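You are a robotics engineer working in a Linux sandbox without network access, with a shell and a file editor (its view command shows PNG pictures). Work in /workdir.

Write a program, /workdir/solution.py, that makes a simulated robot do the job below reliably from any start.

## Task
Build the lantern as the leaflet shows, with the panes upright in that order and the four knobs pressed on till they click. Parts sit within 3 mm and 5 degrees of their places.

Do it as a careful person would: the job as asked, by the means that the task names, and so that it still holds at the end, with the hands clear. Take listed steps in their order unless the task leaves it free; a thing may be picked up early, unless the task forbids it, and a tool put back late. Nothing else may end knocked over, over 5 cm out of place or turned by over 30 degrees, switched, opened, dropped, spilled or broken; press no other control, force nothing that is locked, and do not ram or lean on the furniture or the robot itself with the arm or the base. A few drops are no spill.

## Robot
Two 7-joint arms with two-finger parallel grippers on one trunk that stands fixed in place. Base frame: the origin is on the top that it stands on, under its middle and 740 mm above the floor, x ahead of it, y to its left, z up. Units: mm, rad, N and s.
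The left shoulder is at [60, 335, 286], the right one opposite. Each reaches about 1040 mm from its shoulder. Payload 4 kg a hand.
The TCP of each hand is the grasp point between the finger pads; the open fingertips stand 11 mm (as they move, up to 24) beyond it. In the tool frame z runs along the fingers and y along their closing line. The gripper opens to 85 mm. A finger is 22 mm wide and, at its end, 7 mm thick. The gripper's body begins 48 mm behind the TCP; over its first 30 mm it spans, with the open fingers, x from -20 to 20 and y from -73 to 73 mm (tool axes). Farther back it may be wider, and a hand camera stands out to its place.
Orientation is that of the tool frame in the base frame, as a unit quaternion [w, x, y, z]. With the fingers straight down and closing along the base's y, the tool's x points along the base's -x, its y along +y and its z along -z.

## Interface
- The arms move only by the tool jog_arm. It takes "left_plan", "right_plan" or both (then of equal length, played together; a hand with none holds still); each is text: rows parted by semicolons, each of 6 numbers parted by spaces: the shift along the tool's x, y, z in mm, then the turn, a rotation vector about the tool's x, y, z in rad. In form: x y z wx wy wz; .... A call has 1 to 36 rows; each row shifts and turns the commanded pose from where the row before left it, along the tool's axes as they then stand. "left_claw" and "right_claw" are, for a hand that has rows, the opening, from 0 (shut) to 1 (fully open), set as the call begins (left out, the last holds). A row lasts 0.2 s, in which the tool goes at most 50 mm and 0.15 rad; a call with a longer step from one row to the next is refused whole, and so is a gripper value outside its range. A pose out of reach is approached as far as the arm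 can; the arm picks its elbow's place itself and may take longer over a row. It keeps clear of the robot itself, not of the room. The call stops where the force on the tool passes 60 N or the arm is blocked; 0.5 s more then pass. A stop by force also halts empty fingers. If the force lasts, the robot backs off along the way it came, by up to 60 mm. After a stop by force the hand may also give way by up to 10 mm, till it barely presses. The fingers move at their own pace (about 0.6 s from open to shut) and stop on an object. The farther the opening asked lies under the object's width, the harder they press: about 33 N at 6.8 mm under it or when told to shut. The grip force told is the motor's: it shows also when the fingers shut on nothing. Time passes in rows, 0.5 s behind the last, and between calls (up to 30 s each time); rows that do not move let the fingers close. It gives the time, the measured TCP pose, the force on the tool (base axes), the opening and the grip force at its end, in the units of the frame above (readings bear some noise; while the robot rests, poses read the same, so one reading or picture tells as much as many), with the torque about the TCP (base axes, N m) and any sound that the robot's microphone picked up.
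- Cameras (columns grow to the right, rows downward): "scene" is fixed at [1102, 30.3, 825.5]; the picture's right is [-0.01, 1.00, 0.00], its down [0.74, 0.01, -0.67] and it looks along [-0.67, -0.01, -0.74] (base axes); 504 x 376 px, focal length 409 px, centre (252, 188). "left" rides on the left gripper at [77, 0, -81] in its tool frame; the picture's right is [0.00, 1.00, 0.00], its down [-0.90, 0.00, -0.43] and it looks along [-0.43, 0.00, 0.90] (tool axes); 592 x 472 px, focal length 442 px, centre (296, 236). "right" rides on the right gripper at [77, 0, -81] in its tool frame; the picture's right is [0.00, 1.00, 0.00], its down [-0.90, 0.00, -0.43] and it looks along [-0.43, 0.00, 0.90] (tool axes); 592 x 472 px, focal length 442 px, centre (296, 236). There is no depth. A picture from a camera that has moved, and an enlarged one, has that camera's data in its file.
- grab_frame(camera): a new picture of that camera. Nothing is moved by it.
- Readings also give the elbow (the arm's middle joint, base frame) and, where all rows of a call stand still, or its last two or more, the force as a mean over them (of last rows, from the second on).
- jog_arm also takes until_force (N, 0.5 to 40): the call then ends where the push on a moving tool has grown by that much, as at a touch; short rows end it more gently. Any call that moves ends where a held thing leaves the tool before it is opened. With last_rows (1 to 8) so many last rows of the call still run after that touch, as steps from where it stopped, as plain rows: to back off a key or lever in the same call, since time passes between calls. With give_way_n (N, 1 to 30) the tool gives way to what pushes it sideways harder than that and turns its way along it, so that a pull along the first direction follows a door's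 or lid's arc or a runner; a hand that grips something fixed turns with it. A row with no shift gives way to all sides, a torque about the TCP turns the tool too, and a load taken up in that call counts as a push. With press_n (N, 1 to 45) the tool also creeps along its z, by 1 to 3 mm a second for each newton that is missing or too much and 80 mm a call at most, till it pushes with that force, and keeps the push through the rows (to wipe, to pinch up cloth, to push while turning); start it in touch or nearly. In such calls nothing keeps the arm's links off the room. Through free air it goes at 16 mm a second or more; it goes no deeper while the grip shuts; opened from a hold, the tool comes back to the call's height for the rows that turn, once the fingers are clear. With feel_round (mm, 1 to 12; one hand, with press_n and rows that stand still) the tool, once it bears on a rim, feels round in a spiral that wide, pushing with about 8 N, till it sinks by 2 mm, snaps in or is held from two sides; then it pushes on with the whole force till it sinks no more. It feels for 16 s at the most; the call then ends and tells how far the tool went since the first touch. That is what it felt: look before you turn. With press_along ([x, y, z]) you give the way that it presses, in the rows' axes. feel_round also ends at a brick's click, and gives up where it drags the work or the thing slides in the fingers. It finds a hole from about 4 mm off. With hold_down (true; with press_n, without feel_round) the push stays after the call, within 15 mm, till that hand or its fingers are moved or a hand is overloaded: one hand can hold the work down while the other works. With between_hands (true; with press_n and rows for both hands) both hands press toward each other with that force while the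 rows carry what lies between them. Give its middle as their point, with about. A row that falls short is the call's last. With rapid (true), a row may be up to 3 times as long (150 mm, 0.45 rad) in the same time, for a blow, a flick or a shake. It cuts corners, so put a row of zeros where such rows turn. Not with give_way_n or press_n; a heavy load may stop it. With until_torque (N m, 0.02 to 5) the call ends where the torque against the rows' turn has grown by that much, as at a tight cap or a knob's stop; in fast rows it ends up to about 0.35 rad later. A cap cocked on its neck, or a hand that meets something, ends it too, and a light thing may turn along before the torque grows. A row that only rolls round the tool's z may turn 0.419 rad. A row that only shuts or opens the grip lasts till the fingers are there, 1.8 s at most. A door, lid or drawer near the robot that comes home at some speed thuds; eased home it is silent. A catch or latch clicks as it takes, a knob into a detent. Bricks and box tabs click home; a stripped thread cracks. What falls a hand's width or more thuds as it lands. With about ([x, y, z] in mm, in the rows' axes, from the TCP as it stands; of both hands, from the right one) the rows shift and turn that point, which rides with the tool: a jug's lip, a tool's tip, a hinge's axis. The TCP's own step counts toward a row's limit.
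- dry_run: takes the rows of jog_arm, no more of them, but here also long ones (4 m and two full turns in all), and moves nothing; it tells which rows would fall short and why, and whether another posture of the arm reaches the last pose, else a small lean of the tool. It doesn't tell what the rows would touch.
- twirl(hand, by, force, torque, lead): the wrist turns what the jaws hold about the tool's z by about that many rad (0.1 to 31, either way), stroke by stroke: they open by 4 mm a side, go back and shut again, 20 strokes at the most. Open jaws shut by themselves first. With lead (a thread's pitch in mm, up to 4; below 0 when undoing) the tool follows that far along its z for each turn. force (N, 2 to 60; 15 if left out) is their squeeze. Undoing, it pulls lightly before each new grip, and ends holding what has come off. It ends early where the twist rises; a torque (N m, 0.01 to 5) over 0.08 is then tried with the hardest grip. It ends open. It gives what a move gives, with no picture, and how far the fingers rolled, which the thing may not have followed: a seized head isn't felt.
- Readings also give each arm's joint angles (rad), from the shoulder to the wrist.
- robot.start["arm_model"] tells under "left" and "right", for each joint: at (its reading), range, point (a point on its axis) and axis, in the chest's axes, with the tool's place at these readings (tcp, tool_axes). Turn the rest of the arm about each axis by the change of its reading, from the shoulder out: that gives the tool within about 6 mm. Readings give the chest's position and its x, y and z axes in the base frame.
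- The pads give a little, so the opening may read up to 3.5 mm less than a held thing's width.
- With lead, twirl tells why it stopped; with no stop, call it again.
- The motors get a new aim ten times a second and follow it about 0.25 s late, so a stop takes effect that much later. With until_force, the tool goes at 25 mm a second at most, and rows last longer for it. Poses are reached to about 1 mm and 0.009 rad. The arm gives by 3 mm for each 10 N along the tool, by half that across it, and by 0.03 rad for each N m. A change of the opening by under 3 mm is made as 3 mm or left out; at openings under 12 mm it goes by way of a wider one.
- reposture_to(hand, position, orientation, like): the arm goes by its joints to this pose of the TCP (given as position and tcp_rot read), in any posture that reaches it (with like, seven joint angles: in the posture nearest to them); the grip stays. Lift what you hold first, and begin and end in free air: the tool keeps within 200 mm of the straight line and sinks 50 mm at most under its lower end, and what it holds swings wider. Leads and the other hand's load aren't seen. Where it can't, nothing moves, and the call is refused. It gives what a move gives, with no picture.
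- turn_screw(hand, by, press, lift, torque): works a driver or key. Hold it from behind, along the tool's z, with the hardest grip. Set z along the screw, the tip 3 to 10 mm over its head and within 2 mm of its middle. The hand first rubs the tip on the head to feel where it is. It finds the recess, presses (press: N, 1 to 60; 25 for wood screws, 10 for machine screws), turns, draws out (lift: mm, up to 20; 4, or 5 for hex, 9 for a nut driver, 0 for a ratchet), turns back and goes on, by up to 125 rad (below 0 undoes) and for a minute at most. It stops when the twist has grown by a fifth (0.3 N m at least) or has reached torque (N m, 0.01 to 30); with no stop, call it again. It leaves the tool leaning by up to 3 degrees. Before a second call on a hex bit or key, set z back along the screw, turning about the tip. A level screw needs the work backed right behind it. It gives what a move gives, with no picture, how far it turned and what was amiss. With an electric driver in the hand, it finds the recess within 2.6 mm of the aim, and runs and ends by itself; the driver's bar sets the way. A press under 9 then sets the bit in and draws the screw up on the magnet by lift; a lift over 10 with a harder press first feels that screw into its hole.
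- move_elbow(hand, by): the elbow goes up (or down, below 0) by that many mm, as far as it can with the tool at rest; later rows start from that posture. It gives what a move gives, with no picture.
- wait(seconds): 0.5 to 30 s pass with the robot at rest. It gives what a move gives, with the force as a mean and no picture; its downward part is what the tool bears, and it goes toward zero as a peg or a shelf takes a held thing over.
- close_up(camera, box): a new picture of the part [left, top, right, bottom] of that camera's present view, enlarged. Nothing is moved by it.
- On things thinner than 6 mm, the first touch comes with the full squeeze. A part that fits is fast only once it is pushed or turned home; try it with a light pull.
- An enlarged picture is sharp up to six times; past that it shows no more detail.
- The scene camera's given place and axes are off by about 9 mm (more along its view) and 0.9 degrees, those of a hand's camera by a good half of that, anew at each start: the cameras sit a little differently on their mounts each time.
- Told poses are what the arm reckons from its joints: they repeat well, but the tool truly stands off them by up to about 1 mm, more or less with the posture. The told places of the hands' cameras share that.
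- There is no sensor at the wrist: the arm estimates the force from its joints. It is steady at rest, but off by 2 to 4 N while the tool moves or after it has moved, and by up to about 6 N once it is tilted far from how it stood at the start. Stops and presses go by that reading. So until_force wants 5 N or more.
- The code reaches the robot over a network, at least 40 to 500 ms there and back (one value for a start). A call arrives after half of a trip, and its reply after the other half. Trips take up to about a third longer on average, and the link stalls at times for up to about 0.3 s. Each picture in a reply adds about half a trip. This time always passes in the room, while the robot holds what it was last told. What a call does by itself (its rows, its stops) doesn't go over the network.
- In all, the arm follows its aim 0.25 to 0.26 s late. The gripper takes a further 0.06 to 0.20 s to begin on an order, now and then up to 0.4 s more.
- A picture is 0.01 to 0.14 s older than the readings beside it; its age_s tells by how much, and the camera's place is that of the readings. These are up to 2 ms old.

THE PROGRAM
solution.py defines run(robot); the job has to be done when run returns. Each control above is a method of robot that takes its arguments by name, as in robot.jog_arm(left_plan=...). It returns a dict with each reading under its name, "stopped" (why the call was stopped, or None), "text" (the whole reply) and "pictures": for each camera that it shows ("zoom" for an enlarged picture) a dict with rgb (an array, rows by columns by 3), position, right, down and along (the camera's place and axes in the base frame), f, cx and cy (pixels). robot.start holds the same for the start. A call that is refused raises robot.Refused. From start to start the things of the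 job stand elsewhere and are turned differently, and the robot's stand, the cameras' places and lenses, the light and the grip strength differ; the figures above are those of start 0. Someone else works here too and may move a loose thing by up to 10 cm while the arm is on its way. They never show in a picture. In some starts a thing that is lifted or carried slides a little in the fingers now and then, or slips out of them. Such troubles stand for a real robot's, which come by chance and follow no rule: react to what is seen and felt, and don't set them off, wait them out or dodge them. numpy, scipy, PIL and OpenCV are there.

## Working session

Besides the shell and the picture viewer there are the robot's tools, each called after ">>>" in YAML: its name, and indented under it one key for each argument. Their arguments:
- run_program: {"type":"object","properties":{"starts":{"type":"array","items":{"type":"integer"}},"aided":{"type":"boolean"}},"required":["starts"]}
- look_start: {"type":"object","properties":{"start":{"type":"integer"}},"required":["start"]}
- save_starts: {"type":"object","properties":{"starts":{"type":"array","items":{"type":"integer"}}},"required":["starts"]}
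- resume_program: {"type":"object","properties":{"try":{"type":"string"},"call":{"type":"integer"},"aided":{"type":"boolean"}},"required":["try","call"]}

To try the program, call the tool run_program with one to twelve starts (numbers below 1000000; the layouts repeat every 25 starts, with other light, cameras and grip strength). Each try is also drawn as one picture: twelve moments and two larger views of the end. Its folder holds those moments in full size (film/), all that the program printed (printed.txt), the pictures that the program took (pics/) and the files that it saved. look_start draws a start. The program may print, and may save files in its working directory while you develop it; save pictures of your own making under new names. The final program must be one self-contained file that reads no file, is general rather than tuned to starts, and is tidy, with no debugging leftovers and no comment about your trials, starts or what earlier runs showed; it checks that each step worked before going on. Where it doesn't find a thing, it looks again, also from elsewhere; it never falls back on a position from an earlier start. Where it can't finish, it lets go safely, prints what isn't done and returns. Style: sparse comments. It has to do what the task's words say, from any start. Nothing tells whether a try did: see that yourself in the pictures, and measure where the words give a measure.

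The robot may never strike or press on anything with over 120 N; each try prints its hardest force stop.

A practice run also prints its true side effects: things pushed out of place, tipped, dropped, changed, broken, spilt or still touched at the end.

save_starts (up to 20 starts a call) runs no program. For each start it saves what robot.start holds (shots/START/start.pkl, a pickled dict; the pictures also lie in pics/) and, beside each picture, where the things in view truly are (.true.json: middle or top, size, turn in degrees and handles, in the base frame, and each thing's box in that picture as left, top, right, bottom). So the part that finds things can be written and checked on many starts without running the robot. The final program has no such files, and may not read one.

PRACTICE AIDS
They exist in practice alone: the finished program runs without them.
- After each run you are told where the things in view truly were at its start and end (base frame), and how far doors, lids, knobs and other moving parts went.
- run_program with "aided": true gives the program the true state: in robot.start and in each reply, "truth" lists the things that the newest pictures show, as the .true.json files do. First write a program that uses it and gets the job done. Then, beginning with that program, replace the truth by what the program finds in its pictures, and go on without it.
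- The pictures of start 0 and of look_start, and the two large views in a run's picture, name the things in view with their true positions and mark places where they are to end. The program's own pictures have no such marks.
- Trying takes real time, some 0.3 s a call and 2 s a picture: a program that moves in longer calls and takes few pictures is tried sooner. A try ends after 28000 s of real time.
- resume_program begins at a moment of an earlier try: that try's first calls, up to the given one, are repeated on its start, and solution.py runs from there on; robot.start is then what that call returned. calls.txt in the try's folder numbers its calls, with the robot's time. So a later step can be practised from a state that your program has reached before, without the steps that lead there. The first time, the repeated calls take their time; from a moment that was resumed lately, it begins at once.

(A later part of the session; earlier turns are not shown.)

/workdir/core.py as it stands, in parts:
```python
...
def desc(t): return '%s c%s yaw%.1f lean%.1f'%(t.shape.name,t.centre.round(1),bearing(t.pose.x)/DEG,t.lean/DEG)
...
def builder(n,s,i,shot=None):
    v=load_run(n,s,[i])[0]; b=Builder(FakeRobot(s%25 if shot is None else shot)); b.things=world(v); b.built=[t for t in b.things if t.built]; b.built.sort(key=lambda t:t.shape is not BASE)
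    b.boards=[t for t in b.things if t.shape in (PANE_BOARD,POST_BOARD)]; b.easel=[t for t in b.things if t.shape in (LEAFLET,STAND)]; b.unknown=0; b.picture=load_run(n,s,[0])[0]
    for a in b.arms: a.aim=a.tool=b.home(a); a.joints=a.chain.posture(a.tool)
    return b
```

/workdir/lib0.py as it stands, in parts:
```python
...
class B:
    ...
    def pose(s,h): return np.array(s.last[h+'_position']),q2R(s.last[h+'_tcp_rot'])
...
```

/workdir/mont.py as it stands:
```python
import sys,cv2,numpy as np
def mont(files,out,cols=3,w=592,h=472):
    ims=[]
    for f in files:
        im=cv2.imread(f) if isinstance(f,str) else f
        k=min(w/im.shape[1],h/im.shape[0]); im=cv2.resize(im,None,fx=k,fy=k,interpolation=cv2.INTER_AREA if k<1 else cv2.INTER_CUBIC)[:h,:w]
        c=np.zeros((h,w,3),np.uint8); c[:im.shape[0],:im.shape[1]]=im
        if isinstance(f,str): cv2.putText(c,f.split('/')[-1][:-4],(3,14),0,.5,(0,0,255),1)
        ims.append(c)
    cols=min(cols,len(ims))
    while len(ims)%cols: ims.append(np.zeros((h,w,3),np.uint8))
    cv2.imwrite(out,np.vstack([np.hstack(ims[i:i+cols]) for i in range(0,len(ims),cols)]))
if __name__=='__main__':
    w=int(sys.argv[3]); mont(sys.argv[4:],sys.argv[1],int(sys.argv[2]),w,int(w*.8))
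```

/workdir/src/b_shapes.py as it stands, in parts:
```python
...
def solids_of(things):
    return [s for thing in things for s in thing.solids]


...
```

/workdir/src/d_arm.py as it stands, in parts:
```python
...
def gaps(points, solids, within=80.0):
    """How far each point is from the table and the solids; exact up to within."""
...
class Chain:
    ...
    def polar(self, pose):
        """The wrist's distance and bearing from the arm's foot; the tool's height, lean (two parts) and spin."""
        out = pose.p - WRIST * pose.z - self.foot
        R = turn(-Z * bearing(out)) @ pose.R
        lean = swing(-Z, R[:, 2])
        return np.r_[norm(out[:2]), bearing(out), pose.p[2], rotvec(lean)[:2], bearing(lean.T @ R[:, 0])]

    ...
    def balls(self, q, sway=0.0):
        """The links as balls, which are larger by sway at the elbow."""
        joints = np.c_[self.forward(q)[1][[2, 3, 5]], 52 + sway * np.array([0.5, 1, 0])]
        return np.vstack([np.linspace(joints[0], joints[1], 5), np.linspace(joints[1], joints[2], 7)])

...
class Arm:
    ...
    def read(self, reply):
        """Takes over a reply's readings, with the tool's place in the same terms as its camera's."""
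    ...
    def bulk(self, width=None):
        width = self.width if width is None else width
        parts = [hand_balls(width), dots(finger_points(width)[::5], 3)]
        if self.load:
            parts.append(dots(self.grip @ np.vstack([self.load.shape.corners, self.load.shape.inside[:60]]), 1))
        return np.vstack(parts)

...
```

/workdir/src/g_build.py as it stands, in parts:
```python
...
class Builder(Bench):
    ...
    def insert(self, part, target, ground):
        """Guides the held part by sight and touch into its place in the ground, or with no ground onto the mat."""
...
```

```bash
cd /workdir; cat > /tmp/h.py <<'E'
import sys; sys.path.insert(0,'/workdir')
from core import *
ims=[cv2.imread('runs/%s_start209/%s_now.png'%(r,c)) for r in ('041','040') for c in ('scene','right')]
ims=[cv2.resize(i,(int(i.shape[1]*560/i.shape[0]),560)) for i in ims]
cv2.imwrite('v/a.png',np.vstack([np.hstack(ims[:2]),np.hstack(ims[2:])]))
b=builder(39,209,23); a=b.arm
for t in b.easel: print(desc(t), t.pose.p)
r=pickle.load(open('runs/041_start209/reading.pkl','rb')); a.read(r)
S=solids_of(b.easel)
print('tool',a.tool.p,a.tool.z,a.tool.x,'polar',a.chain.polar(a.tool))
B=a.bulk(); P=a.tool@B[:,:3]; g=gaps(P,S)-B[:,3]; k=np.argsort(g)[:4]; print(g[k],B[k],P[k])
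L=a.chain.balls(a.joints); print(np.c_[L,gaps(L[:,:3],S,300)-L[:,3]])
E
python3 /tmp/h.py; grep "leaflet [0-9]" runs/039_start209/log.txt | cut -c1-120
```

```text
leaflet c[576.2 -10.3 131.5] yaw2.2 lean62.0 [578.91 -81.31   1.08]
stand c[575.2  13.6  89.1] yaw2.2 lean0.0 [578.91 -81.31  -0.92]
tool [224.02  32.69 248.  ] [-0.33 -0.51 -0.79] [ 0.41  0.68 -0.61] polar [585.78   1.1  248.     0.06   0.65  -0.08]
[65.07 65.07 67.19 69.37] [[  6.    60.4  -72.41   8.  ]
 [  6.    60.4  -72.41   8.  ]
 [  6.    57.12 -63.53   8.  ]
 [  6.    54.44 -74.63   8.  ]] [[301.62  41.96 301.1 ]
 [301.62  41.96 301.1 ]
 [295.91  39.14 294.1 ]
 [297.3   46.25 302.92]]
[[ 188.55 -228.03  417.84   52.    311.02]
 [ 217.44 -200.07  451.78   52.    293.51]
 [ 246.34 -172.1   485.72   52.    283.42]
 [ 275.24 -144.14  519.66   52.    281.43]
 [ 304.14 -116.17  553.6    52.    287.68]
 [ 304.14 -116.17  553.6    52.    287.68]
 [ 307.73  -64.86  543.54   52.    255.93]
 [ 311.32  -13.56  533.48   52.    230.4 ]
 [ 314.92   37.75  523.42   52.    212.91]
 [ 318.51   89.06  513.36   52.    205.09]
 [ 322.1   140.37  503.3    52.    207.82]
 [ 325.7   191.68  493.24   52.    220.6 ]]
[c14 t29 v1] leaflet 1 leaflet c[573.2  -5.2 131.4] yaw2.2 lean62.0/-88
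[c17 t35 v2] leaflet 2 leaflet c[573.6  -5.1 131.4] yaw2.2 lean62.0/-88
[c35 t60 v8] leaflet 2 leaflet c[576.2 -10.3 131.5] yaw2.2 lean62.0/-88
```

View /workdir/v/a.png

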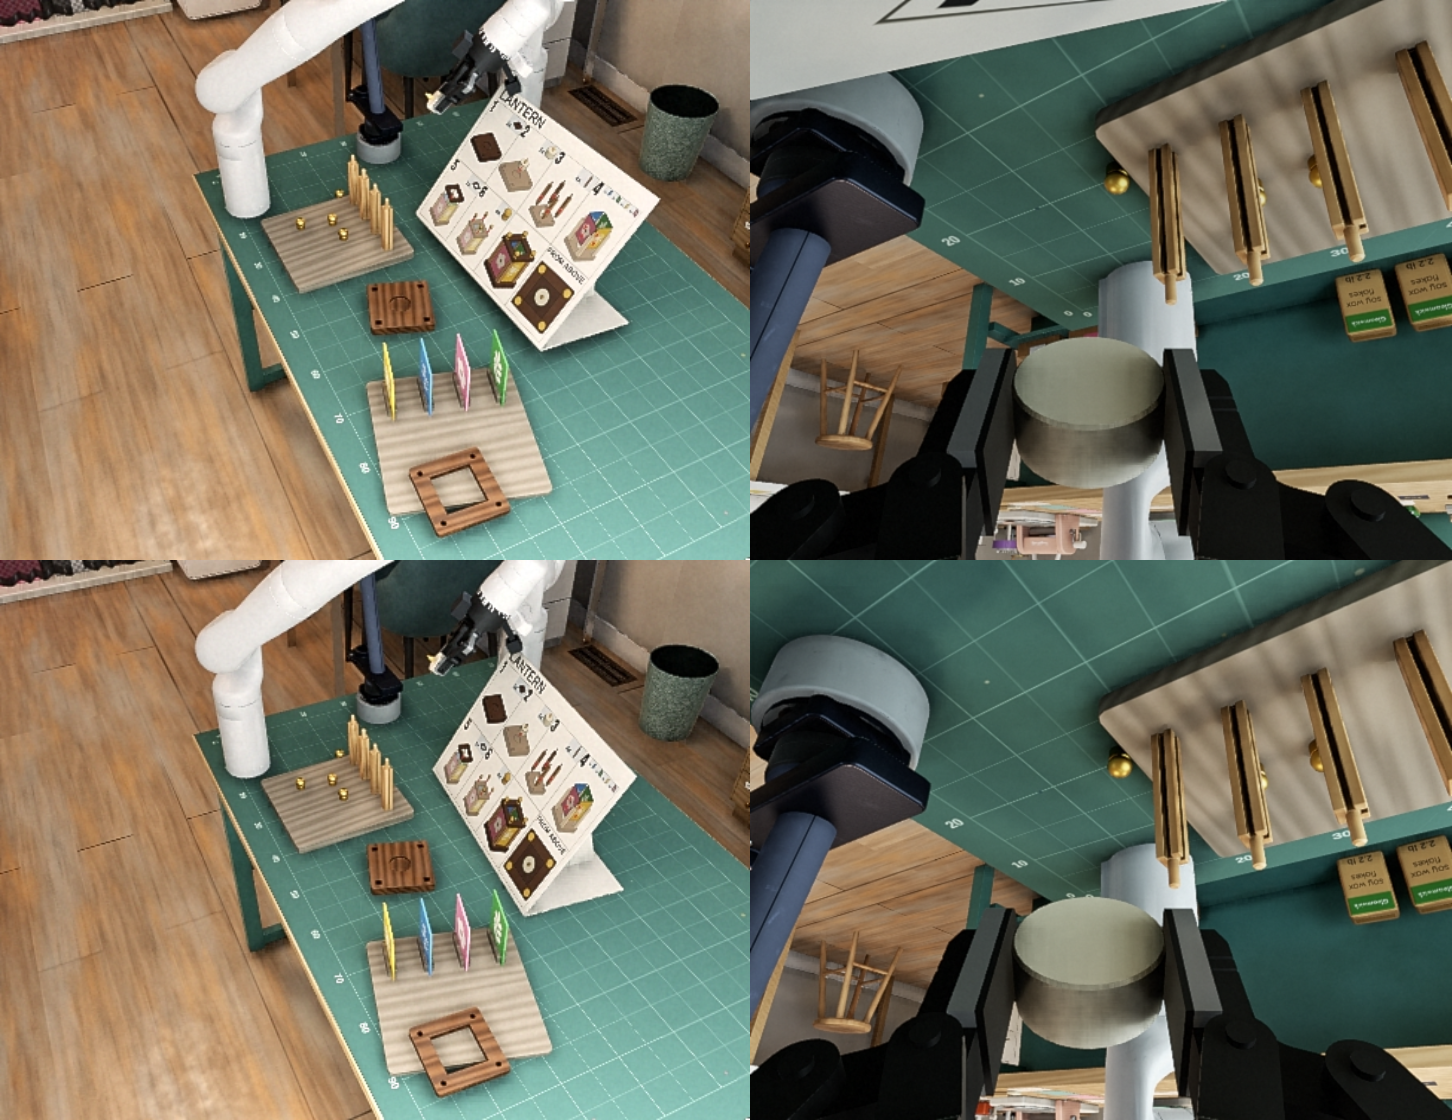

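```bash
cd /workdir && wc -l src/*.py && cat src/e_bench.py
```

```text
   233 src/a_geom.py
   128 src/b_shapes.py
   374 src/c_vision.py
   373 src/d_arm.py
   383 src/e_bench.py
   140 src/f_plan.py
   487 src/g_build.py
  2118 total


# ---------------------------------------------------------------- finding things

def look_alikes(shape):
    """The poses, in its own frame, for which a part is easily mistaken."""
    core = Z * shape.inside[:, 2].mean()
    if shape is POST:
        turns = [q.R @ turn(X * flip) for q in QUARTERS for flip in (0, np.pi)]
    elif shape is KNOB:
        turns = [swing(Z, np.array(axis)) for axis in itertools.product((0, 1, -1), repeat=3) if any(axis)]
    elif shape.name == 'lantern':
        turns = [q.R for q in QUARTERS]
    elif shape in PANES:
        turns = [tilted(angle).R for angle in (0, 90, 180, 270)]
    else:
        turns = [np.eye(3)] + [turn(X * np.pi)] * (shape is TEALIGHT)
    poses = [Pose(core - R @ core, R) for R in turns]
    return (poses + [Pose(Z * by) for by in (-17, -9, 9, 17) if shape is POST]
            + [poses[1].shifted((x, 0, z)) for x, z in 12 * CORNERS if shape in PANES])


def headroom(thing, others):
    """How far the thing floats over what could bear it, or below 0 how far it is sunk in; a tenon doesn't count."""
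    hull = thing.shape.hull
    return gaps(thing.pose @ hull[hull[:, 2] >= 0], others).min()


def likeliest(guesses, views, others):
    """Fits each guess to the views, the better ones again. Gives the best and the share of its edges that match."""
    def improve(guess, scale):
        twists, reach = (loose(2, 220 / guess.shape.radius), 5) if guess.shape in STEPS else (level(5, 2, 1), 12)
        share = fit([guess], views, twists * scale, reach * scale, others)
        unborne = np.clip(abs(headroom(guess, others)) - 3, 0, 8)
        grooves = grooved(guess, views, others) if guess.shape is POST else 0
        motif = upright_motif(guess, views, others) if guess.shape in MARKS else 0
        return share + 0.5 * filled(guess, views, others) + grooves + 0.3 * motif - 0.03 * unborne, share, guess

    if not guesses:
        return None, 0.0
    for scale, keep in ((1, 8), (0.7, 4), (0.45, 2), (0.3, 1)):
        results = sorted((improve(guess, scale) for guess in guesses), key=lambda result: -result[0])[:keep]
        guesses = [guess for _, _, guess in results]
    return guesses[0], results[0][1]


def identify(guess, proposals, views, others):
    """As likeliest, but it goes on with fresh proposals, and poses like the best one, till the match is good."""
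    shape = guess.shape
    best, share = likeliest([guess] + proposals(2), views, others)
    for count in (0, 0, 6, 0, 6, 0):
        changes = look_alikes(shape) + [Pose(shape.centre).twisted(twist) @ Pose(-shape.centre)
                                        for twist in rng.normal(0, 6, (4 * count, 6)) / np.repeat([1, 0.6 * shape.radius], 3)]
        rivals = [Thing(shape, best.pose @ change) for change in changes]
        rivals += [Thing(shape, Pose(best.centre - shape.centre))] * (shape in (KNOB, TEALIGHT))
        for rival in rivals * (shape in (KNOB, TEALIGHT)):
            rival.pose = rival.pose.shifted(-Z * np.clip(headroom(rival, others), -10, 10))
        before = share
        best, share = likeliest([best] + rivals + (proposals(count) if count else []), views, others)
        hopeless = share < 0.5 and filled(best, views, others) < 0.3
        if hopeless or shape not in STEPS or (0.72 if shape in PANES + [FRAME] else 0.57) < share < before + 0.04:
            break
    return best, share


class Bench:
    """What is known of the table, and the looking that keeps it true."""

    def __init__(self, robot):
        self.arms = [Arm(robot, 'right'), Arm(robot, 'left')]
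< truncated lines 161-209 >
...rise(arm)
        arm.reposture(self.home(arm))
        return True

    def travel(self, goal, width=None):
        def arrives():
            return self.arm.travel(goal, self.obstacles(), width)

        return arrives() or (self.straighten(0.6) and arrives())

    def go(self, goal, width=None):
        if not self.travel(goal, width):
            raise Trouble(f'the {self.arm.name} arm found no free way')

    def use(self, arm):
        if arm is not self.arm:
            self.go(self.berths[self.arm])
            self.arm = arm
        if not arm.calibrated:
            self.calibrate()

    def turn_to(self, point):
        """Takes the right arm, unless the point is far from it and much nearer to the left one."""
        right, left = (norm(flat(point) - arm.chain.foot) for arm in self.arms)
        self.use(self.arms[int(right > max(left, 700) + 90)])

    def vantage(self, point, distance, spin=0, lean=0, aside=0.0):
        """The tool's pose from which its camera sees the point, a little aside of the picture's middle."""
        R = turn(Z * bearing(point - self.arm.chain.foot)) @ turn(Y * lean * DEG) @ turn(Z * spin * DEG) @ HAND_DOWN
        return Pose(point - R @ (LENS @ (distance * unit(np.array([aside, -0.12, 1])))), R)

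    def can_stand(self, tool):
        solids = self.obstacles()
        return clearance(self.arm.bulk(FULL_OPEN), tool, solids) > 25 and self.arm.chain.reaches(tool, solids)

    def view_from(self, tools, points=None, border=25.0):
        """A picture from the first of the tool's poses that the arm can take, in a list; else an empty list."""
        for tool in itertools.islice(filter(self.can_stand, tools), 5):
            if self.travel(tool, None if self.arm.load else FULL_OPEN):
                return [self.arm.look(points, border).without(self.arm.load.solids if self.arm.load else [])]
        return []

    def views_of(self, thing, count, border=25.0):
        """Pictures of the thing from different sides, with as little as possible in the way."""
        arm, views, centre = self.arm, [], thing.centre
        points = thing.pose @ thing.shape.inside[:30]
        near = [s for s in self.others(thing) + self.trunk() if s.distance(centre[None])[0] < 150]
        hand = finger_solids(arm.width) + Thing(arm.load.shape, arm.grip).solids if arm.load else finger_solids(FULL_OPEN)
        distance = 130 + 1.7 * (thing.shape.radius + border)
        choices = []
        for farther, *angles in itertools.product((1, 1.25, 1.6), (0, -50, 50, -100, 100, 180), (0, -20, 20, -40), (0, -0.36, 0.36)):
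            tool = self.vantage(centre, distance * farther, *angles)
            sight = arm.sight(tool)
            covered = hidden(points, sight.pose.p, near + [s.at(tool) for s in hand]).mean()
            edge_on = max(0, 1 - np.linalg.svd(np.cross(points - points.mean(0), unit(centre - sight.pose.p)))[1][1] / 50)
            unseen = covered + edge_on - sight.shows(thing.corners, 15).mean()
            choices.append((3 * farther + 6 * unseen + 0.3 * arm.chain.effort(tool), tool))

        def cost(choice):
            own, tool = choice
            alike = sum(max(0, 1 - between(tool @ LENS.p - centre, v.pose.p - centre) / (38 * DEG)) for v in views)
            return own + 6 * alike + twist_between(tool, arm.aim) + norm(tool.p - arm.aim.p) / 1000

        for _ in range(count):
            views += self.view_from([tool for _, tool in sorted(choices, key=cost)], thing.corners, border)
        return views

    def rests(self, shape):
        """The ways in which a loose part may lie on the mat, a board or the lantern."""
        floors = [0, 9, 16, DECK] + [DECK + BODY + FRAME_THICK] * (len(self.built) > 5)
        turns = [turn(X * lean * DEG) for lean in ((0, 0, 0, 45) if shape is FRAME else (0, 0, 45, 90, 90, 140))]
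        turns += [turn(X * lean * DEG) @ tilted(90).R for lean in (0, 45) if shape in PANES]
        return [Pose(Z * (floor - (shape.hull @ R[2]).min()), R) for R in turns for floor in floors]

    def vacant(self, points, *things):
        return (gaps(points + Z * 0.1, self.others(*things, *self.boards) + self.trunk(), 5) > 1) & (points[:, 0] > -60)

    def could_lie(self, shape, points, *things):
        """Whether a thing not yet accounted for could have its middle at these points."""
        propped = gaps(points, self.others(*things), shape.radius) < np.minimum(shape.radius, points[:, 2] - 1)
        return self.vacant(points, *things) & (propped | (points[:, 2] < 30) | (shape not in STEPS))

    def by_easel(self, thing):
        return any(solid.distance(thing.centre[None])[0] < 45 for solid in solids_of(self.easel))

    def is_real(self, fitted, share, guess):
        """Whether a thing that was fitted to the last views in place of a guess, with this share of its edges, is there."""
        shape, views, others = fitted.shape, self.views, self.others(guess)
        if share < {BASE: 0.51, KNOB: 0.51, TEALIGHT: 0.56 if self.by_easel(fitted) else 0.45}.get(shape, 0.42):
            return False
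        if shape in STEPS and self.vacant(fitted.pose @ shape.inside + Z * 2, guess).mean() < 0.4:
            return False
        if shape in (KNOB, TEALIGHT):
            shown, whole = (sum(len(visible([fitted], view, solids)) for view in views) for solids in (others, []))
            printed = fitted.centre[2] > 19 and gaps(fitted.centre[None], solids_of(self.easel[:1]))[0] < 12
            if printed or shown < 0.4 * whole:
                return False
        # Glare can bleach a thing; then its edges have to speak for it, or the scene camera.
        return (filled(fitted, views, others) > (0.15 if share > 0.68 else 0.35) or (share > 0.72 and shape.colour == 'brown')
                or (share > 0.62 and filled(fitted, [self.overview(fitted.corners)], others) > 0.6))

    def inspect(self, thing, ways=None, border=25.0, again=True):
        """Looks closely where the thing is thought to be and settles its pose. Tells whether it is there."""
        def allowed(points):
            return (norm(points - core, axis=1) < border + 0.5 * shape.radius) & self.could_lie(shape, points, thing)

        def proposals(keep):
            return propose(shape, views, ways or self.rests(shape), allowed, keep, 0 if ways else 1.5)

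        shape, core, others = thing.shape, thing.pose @ thing.shape.inside.mean(0), self.others(thing)
        count = 1 if not self.arm.calibrated else 3 if shape in (KNOB, POST) or thing.lean > 30 * DEG else 2
        self.views = views = self.views_of(thing, count, border)
        if not views:
            return False
        if self.arm.calibrated:
            best, share = identify(Thing(shape, thing.pose), proposals, views, others)
        else:
            (best,), share = max((locate([t], views[0], others) for t in [thing] + proposals(2)), key=lambda result: result[1])
        cut_off = norm(best.centre - thing.centre) > 12 and not all(view.shows(best.corners).all() for view in views)
        if again and cut_off and not ways and filled(best, views, others) > 0.3:
            thing.pose = best.pose
            return self.inspect(thing, ways, border, False)
        if not self.is_real(best, share, thing):
            return False
        if shape in (TEALIGHT, KNOB) and best.lean < 7 * DEG:
            displace([best], Pose(best.centre, swing(best.pose.z, Z)) @ Pose(-best.centre))
        if shape in PANES:
            best.pose = best.pose.shifted(-Z * np.clip(headroom(best, solids_of(self.boards)), -2, 0) * (best.lean > 30 * DEG))
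            best.pose = best.pose @ UPENDED if best.lean > 165 * DEG else best.pose
        thing.pose = best.pose if self.arm.calibrated else standing(flat(best.pose.p), bearing(best.pose.x))
        return True

    def glance(self, point):
        return self.view_from(self.vantage(point, far, 0, lean) for far in (480, 580, 400) for lean in (0, -20, -40))

    def glances(self, near):
        """Fresh pictures, first round the given places and then of the whole table."""
        for point in near:
            yield self.views_of(Thing(KNOB, Pose(flat(point) + Z * 16)), 2, 160)
        yield [self.overview()]
        foot = self.arm.chain.foot
        points = [foot + reach * heading(-angle * DEG * np.sign(foot[1]))
                  for reach, angle in ((200, 0), (200, 70), (450, 55), (450, 25), (450, -5), (750, 5), (750, 25), (750, 45))]
        points += [stand.pose @ np.array([x, 165, 0]) for stand in self.easel[1:] for x in (-200, 0, 200)]
        for point in sorted(points, key=lambda point: min((norm(point - place) for place in near), default=0)):
            yield self.glance(point)

    def sightings(self, shape, views, keep, ways=None):
        """Where the views suggest a thing of this shape that is not accounted for yet."""
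        def allowed(points):
            by_the_work = not (ways and self.built) or norm(flat(points - self.built[0].centre), axis=1) < 500
            return self.could_lie(shape, points) & (inset(points, table) > -30) & by_the_work

        table = table_outline([self.scene.sight] + views)
        floors = [t for t in self.things if t.shape.colour in ('board', 'brown') and t.shape.colour != shape.colour]
        known = [s.grown(2) for s in self.others(*floors) + self.trunk()]
        known += [s.grown(18) for s in solids_of(self.easel[1:]) if shape is not KNOB]
        return propose(shape, [v.without(known, None if ways else table) for v in views], ways or self.rests(shape), allowed, keep)

    def find(self, shape, views=(), near=(), ways=None):
        """Finds a thing of this shape that is not accounted for yet."""
        def merit(thing, pictures):
            best, share = likeliest(copies([thing]), pictures, self.others())
            return share + 0.5 * filled(best, pictures, self.others())

        def unchecked(thing):
            return sum(norm(thing.centre - point) < 25 for point in checked) < 2

        def candidates():
            """The likely ones of each picture at once, the doubtful ones last."""
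            doubtful = {}
            for pictures in itertools.chain([list(views)], self.glances(near)):
                things = filter(unchecked, self.sightings(shape, pictures, 2 if ways else 7, ways))
                marks = {thing: 1 if ways else merit(thing, pictures) for thing in things}
                for thing in sorted(marks, key=marks.get, reverse=True)[:2]:
                    if marks[thing] > 0.68:
                        yield thing
                    else:
                        doubtful[thing] = marks[thing]
            yield from itertools.islice(filter(unchecked, sorted(doubtful, key=doubtful.get, reverse=True)), 8)

        checked = []
        for candidate in candidates():
            checked.append(candidate.centre)
            if self.inspect(candidate, ways, 40):
                self.things.append(candidate)
                return candidate
        raise Trouble(f'no {shape.name} was found')

    def relocate(self):
        """Finds the lantern again after it was moved."""
        base, unknown = self.built[0], self.unknown
        shape = assembly('lantern', 'brown', copies(self.built, base.pose.inv()))
        self.things = [t for t in self.things if t not in self.built]
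        self.unknown = max(unknown, shape.corners[:, 2].max())
        try:
            found = self.find(shape, [self.overview(base.corners, 150)], [base.centre], [Pose()])
            self.things.remove(found)
            displace(self.built, found.pose @ base.pose.inv())
        finally:
            self.things += self.built
            self.unknown = unknown

    def calibrate(self):
        """Measures the hand camera's mount on the lantern."""
        arm, base = self.arm, self.built[0]
        corners = np.vstack([t.corners for t in self.built])
        middle, close = flat(base.centre) + Z * corners[:, 2].mean(), 235 + corners[:, 2].max()
        views = []
        for spin, aside, farther in ((0, -0.36, 120), (0, 0.36, 120), (110, 0, 0), (40, -0.2, 0), (-40, 0.2, 0), (-110, 0, 0)):
            ways = itertools.product((0, -15, -30, -45), (0, 50, 100, 150))
            views += self.view_from((self.vantage(middle, close + farther + more, spin, lean, aside) for lean, more in ways), corners)
        for _ in range(2):
            misses = calibrate(arm.camera, self.built, views, self.others(*self.built))
        if misses is None or len(misses) < 5 or misses.max() > 0.9:
            arm.camera.mount = Pose()
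            self.relocate()
            raise Trouble(f'the {arm.name} camera could not be measured')
        arm.calibrated = True

    def add_rack(self, shape, picture):
        rack = self.find(shape, [picture], ways=[Pose()])
        rack.shape = POST_BOARD if shape is POST_RACK else PANE_BOARD
        self.boards.append(rack)
        return rack.pose

    def add_leaflet(self, views, elsewhere=()):
        """Finds the leaflet on its stand, which faces the work."""
        self.things, self.easel = [t for t in self.things if t not in self.easel], []
        for pictures in itertools.chain([views], elsewhere):
            guesses = [likeliest([t], pictures, [])[0] for t in self.sightings(LEAFLET, pictures, 8, [LEAFLET_REST])
                       if flat(self.built[0].centre - t.centre) @ t.pose.z > 0 and filled(t, pictures) > 0.42]
            if guesses:
                leaflet = max(guesses, key=lambda t: likeness(LEAFLET, t.pose, pictures) + filled(t, pictures))
                self.easel = [leaflet, Thing(STAND, leaflet.pose @ LEAFLET_REST.inv())]
                self.things += self.easel
                return leaflet
        raise Trouble('no leaflet was found')

    def survey(self):
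        self.travel(self.berths[self.arm])
        self.things, self.built, self.boards, self.easel, self.unknown = [], [], [], [], 280.0
        self.picture = picture = self.overview()
        base = self.find(BASE, [picture], ways=[Pose()])
        self.built.append(base)
        align(picture, [base], 0, 1.2)
        leaflet = self.add_leaflet([picture], self.glances([]))
        above = self.glance(leaflet.centre)
        self.add_leaflet([picture] + above)
        self.unknown = 125.0
        self.calibrate()
        align(picture, [base], 0, 0.6)
        self.add_leaflet([picture] + above)

        pose = self.add_rack(PANE_RACK, picture)
        orders = [[Thing(shape, pose @ slot) for shape, slot in zip(PANES, slots)] for slots in itertools.permutations(SLOTS)]
        self.things += max(orders, key=lambda panes: sum(filled(t, self.views) for t in panes))
        self.things += self.sightings(FRAME, self.views + [picture], 1)
        pose = self.add_rack(POST_RACK, picture)
        self.things += [Thing(POST, pose @ hole) for hole in HOLES]
        align(picture, self.things, 4, 0.2)
        self.things += self.sightings(TEALIGHT, self.views + [picture], 1)
        self.things += self.sightings(KNOB, self.views, 4)
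        self.unknown = 0.0
```

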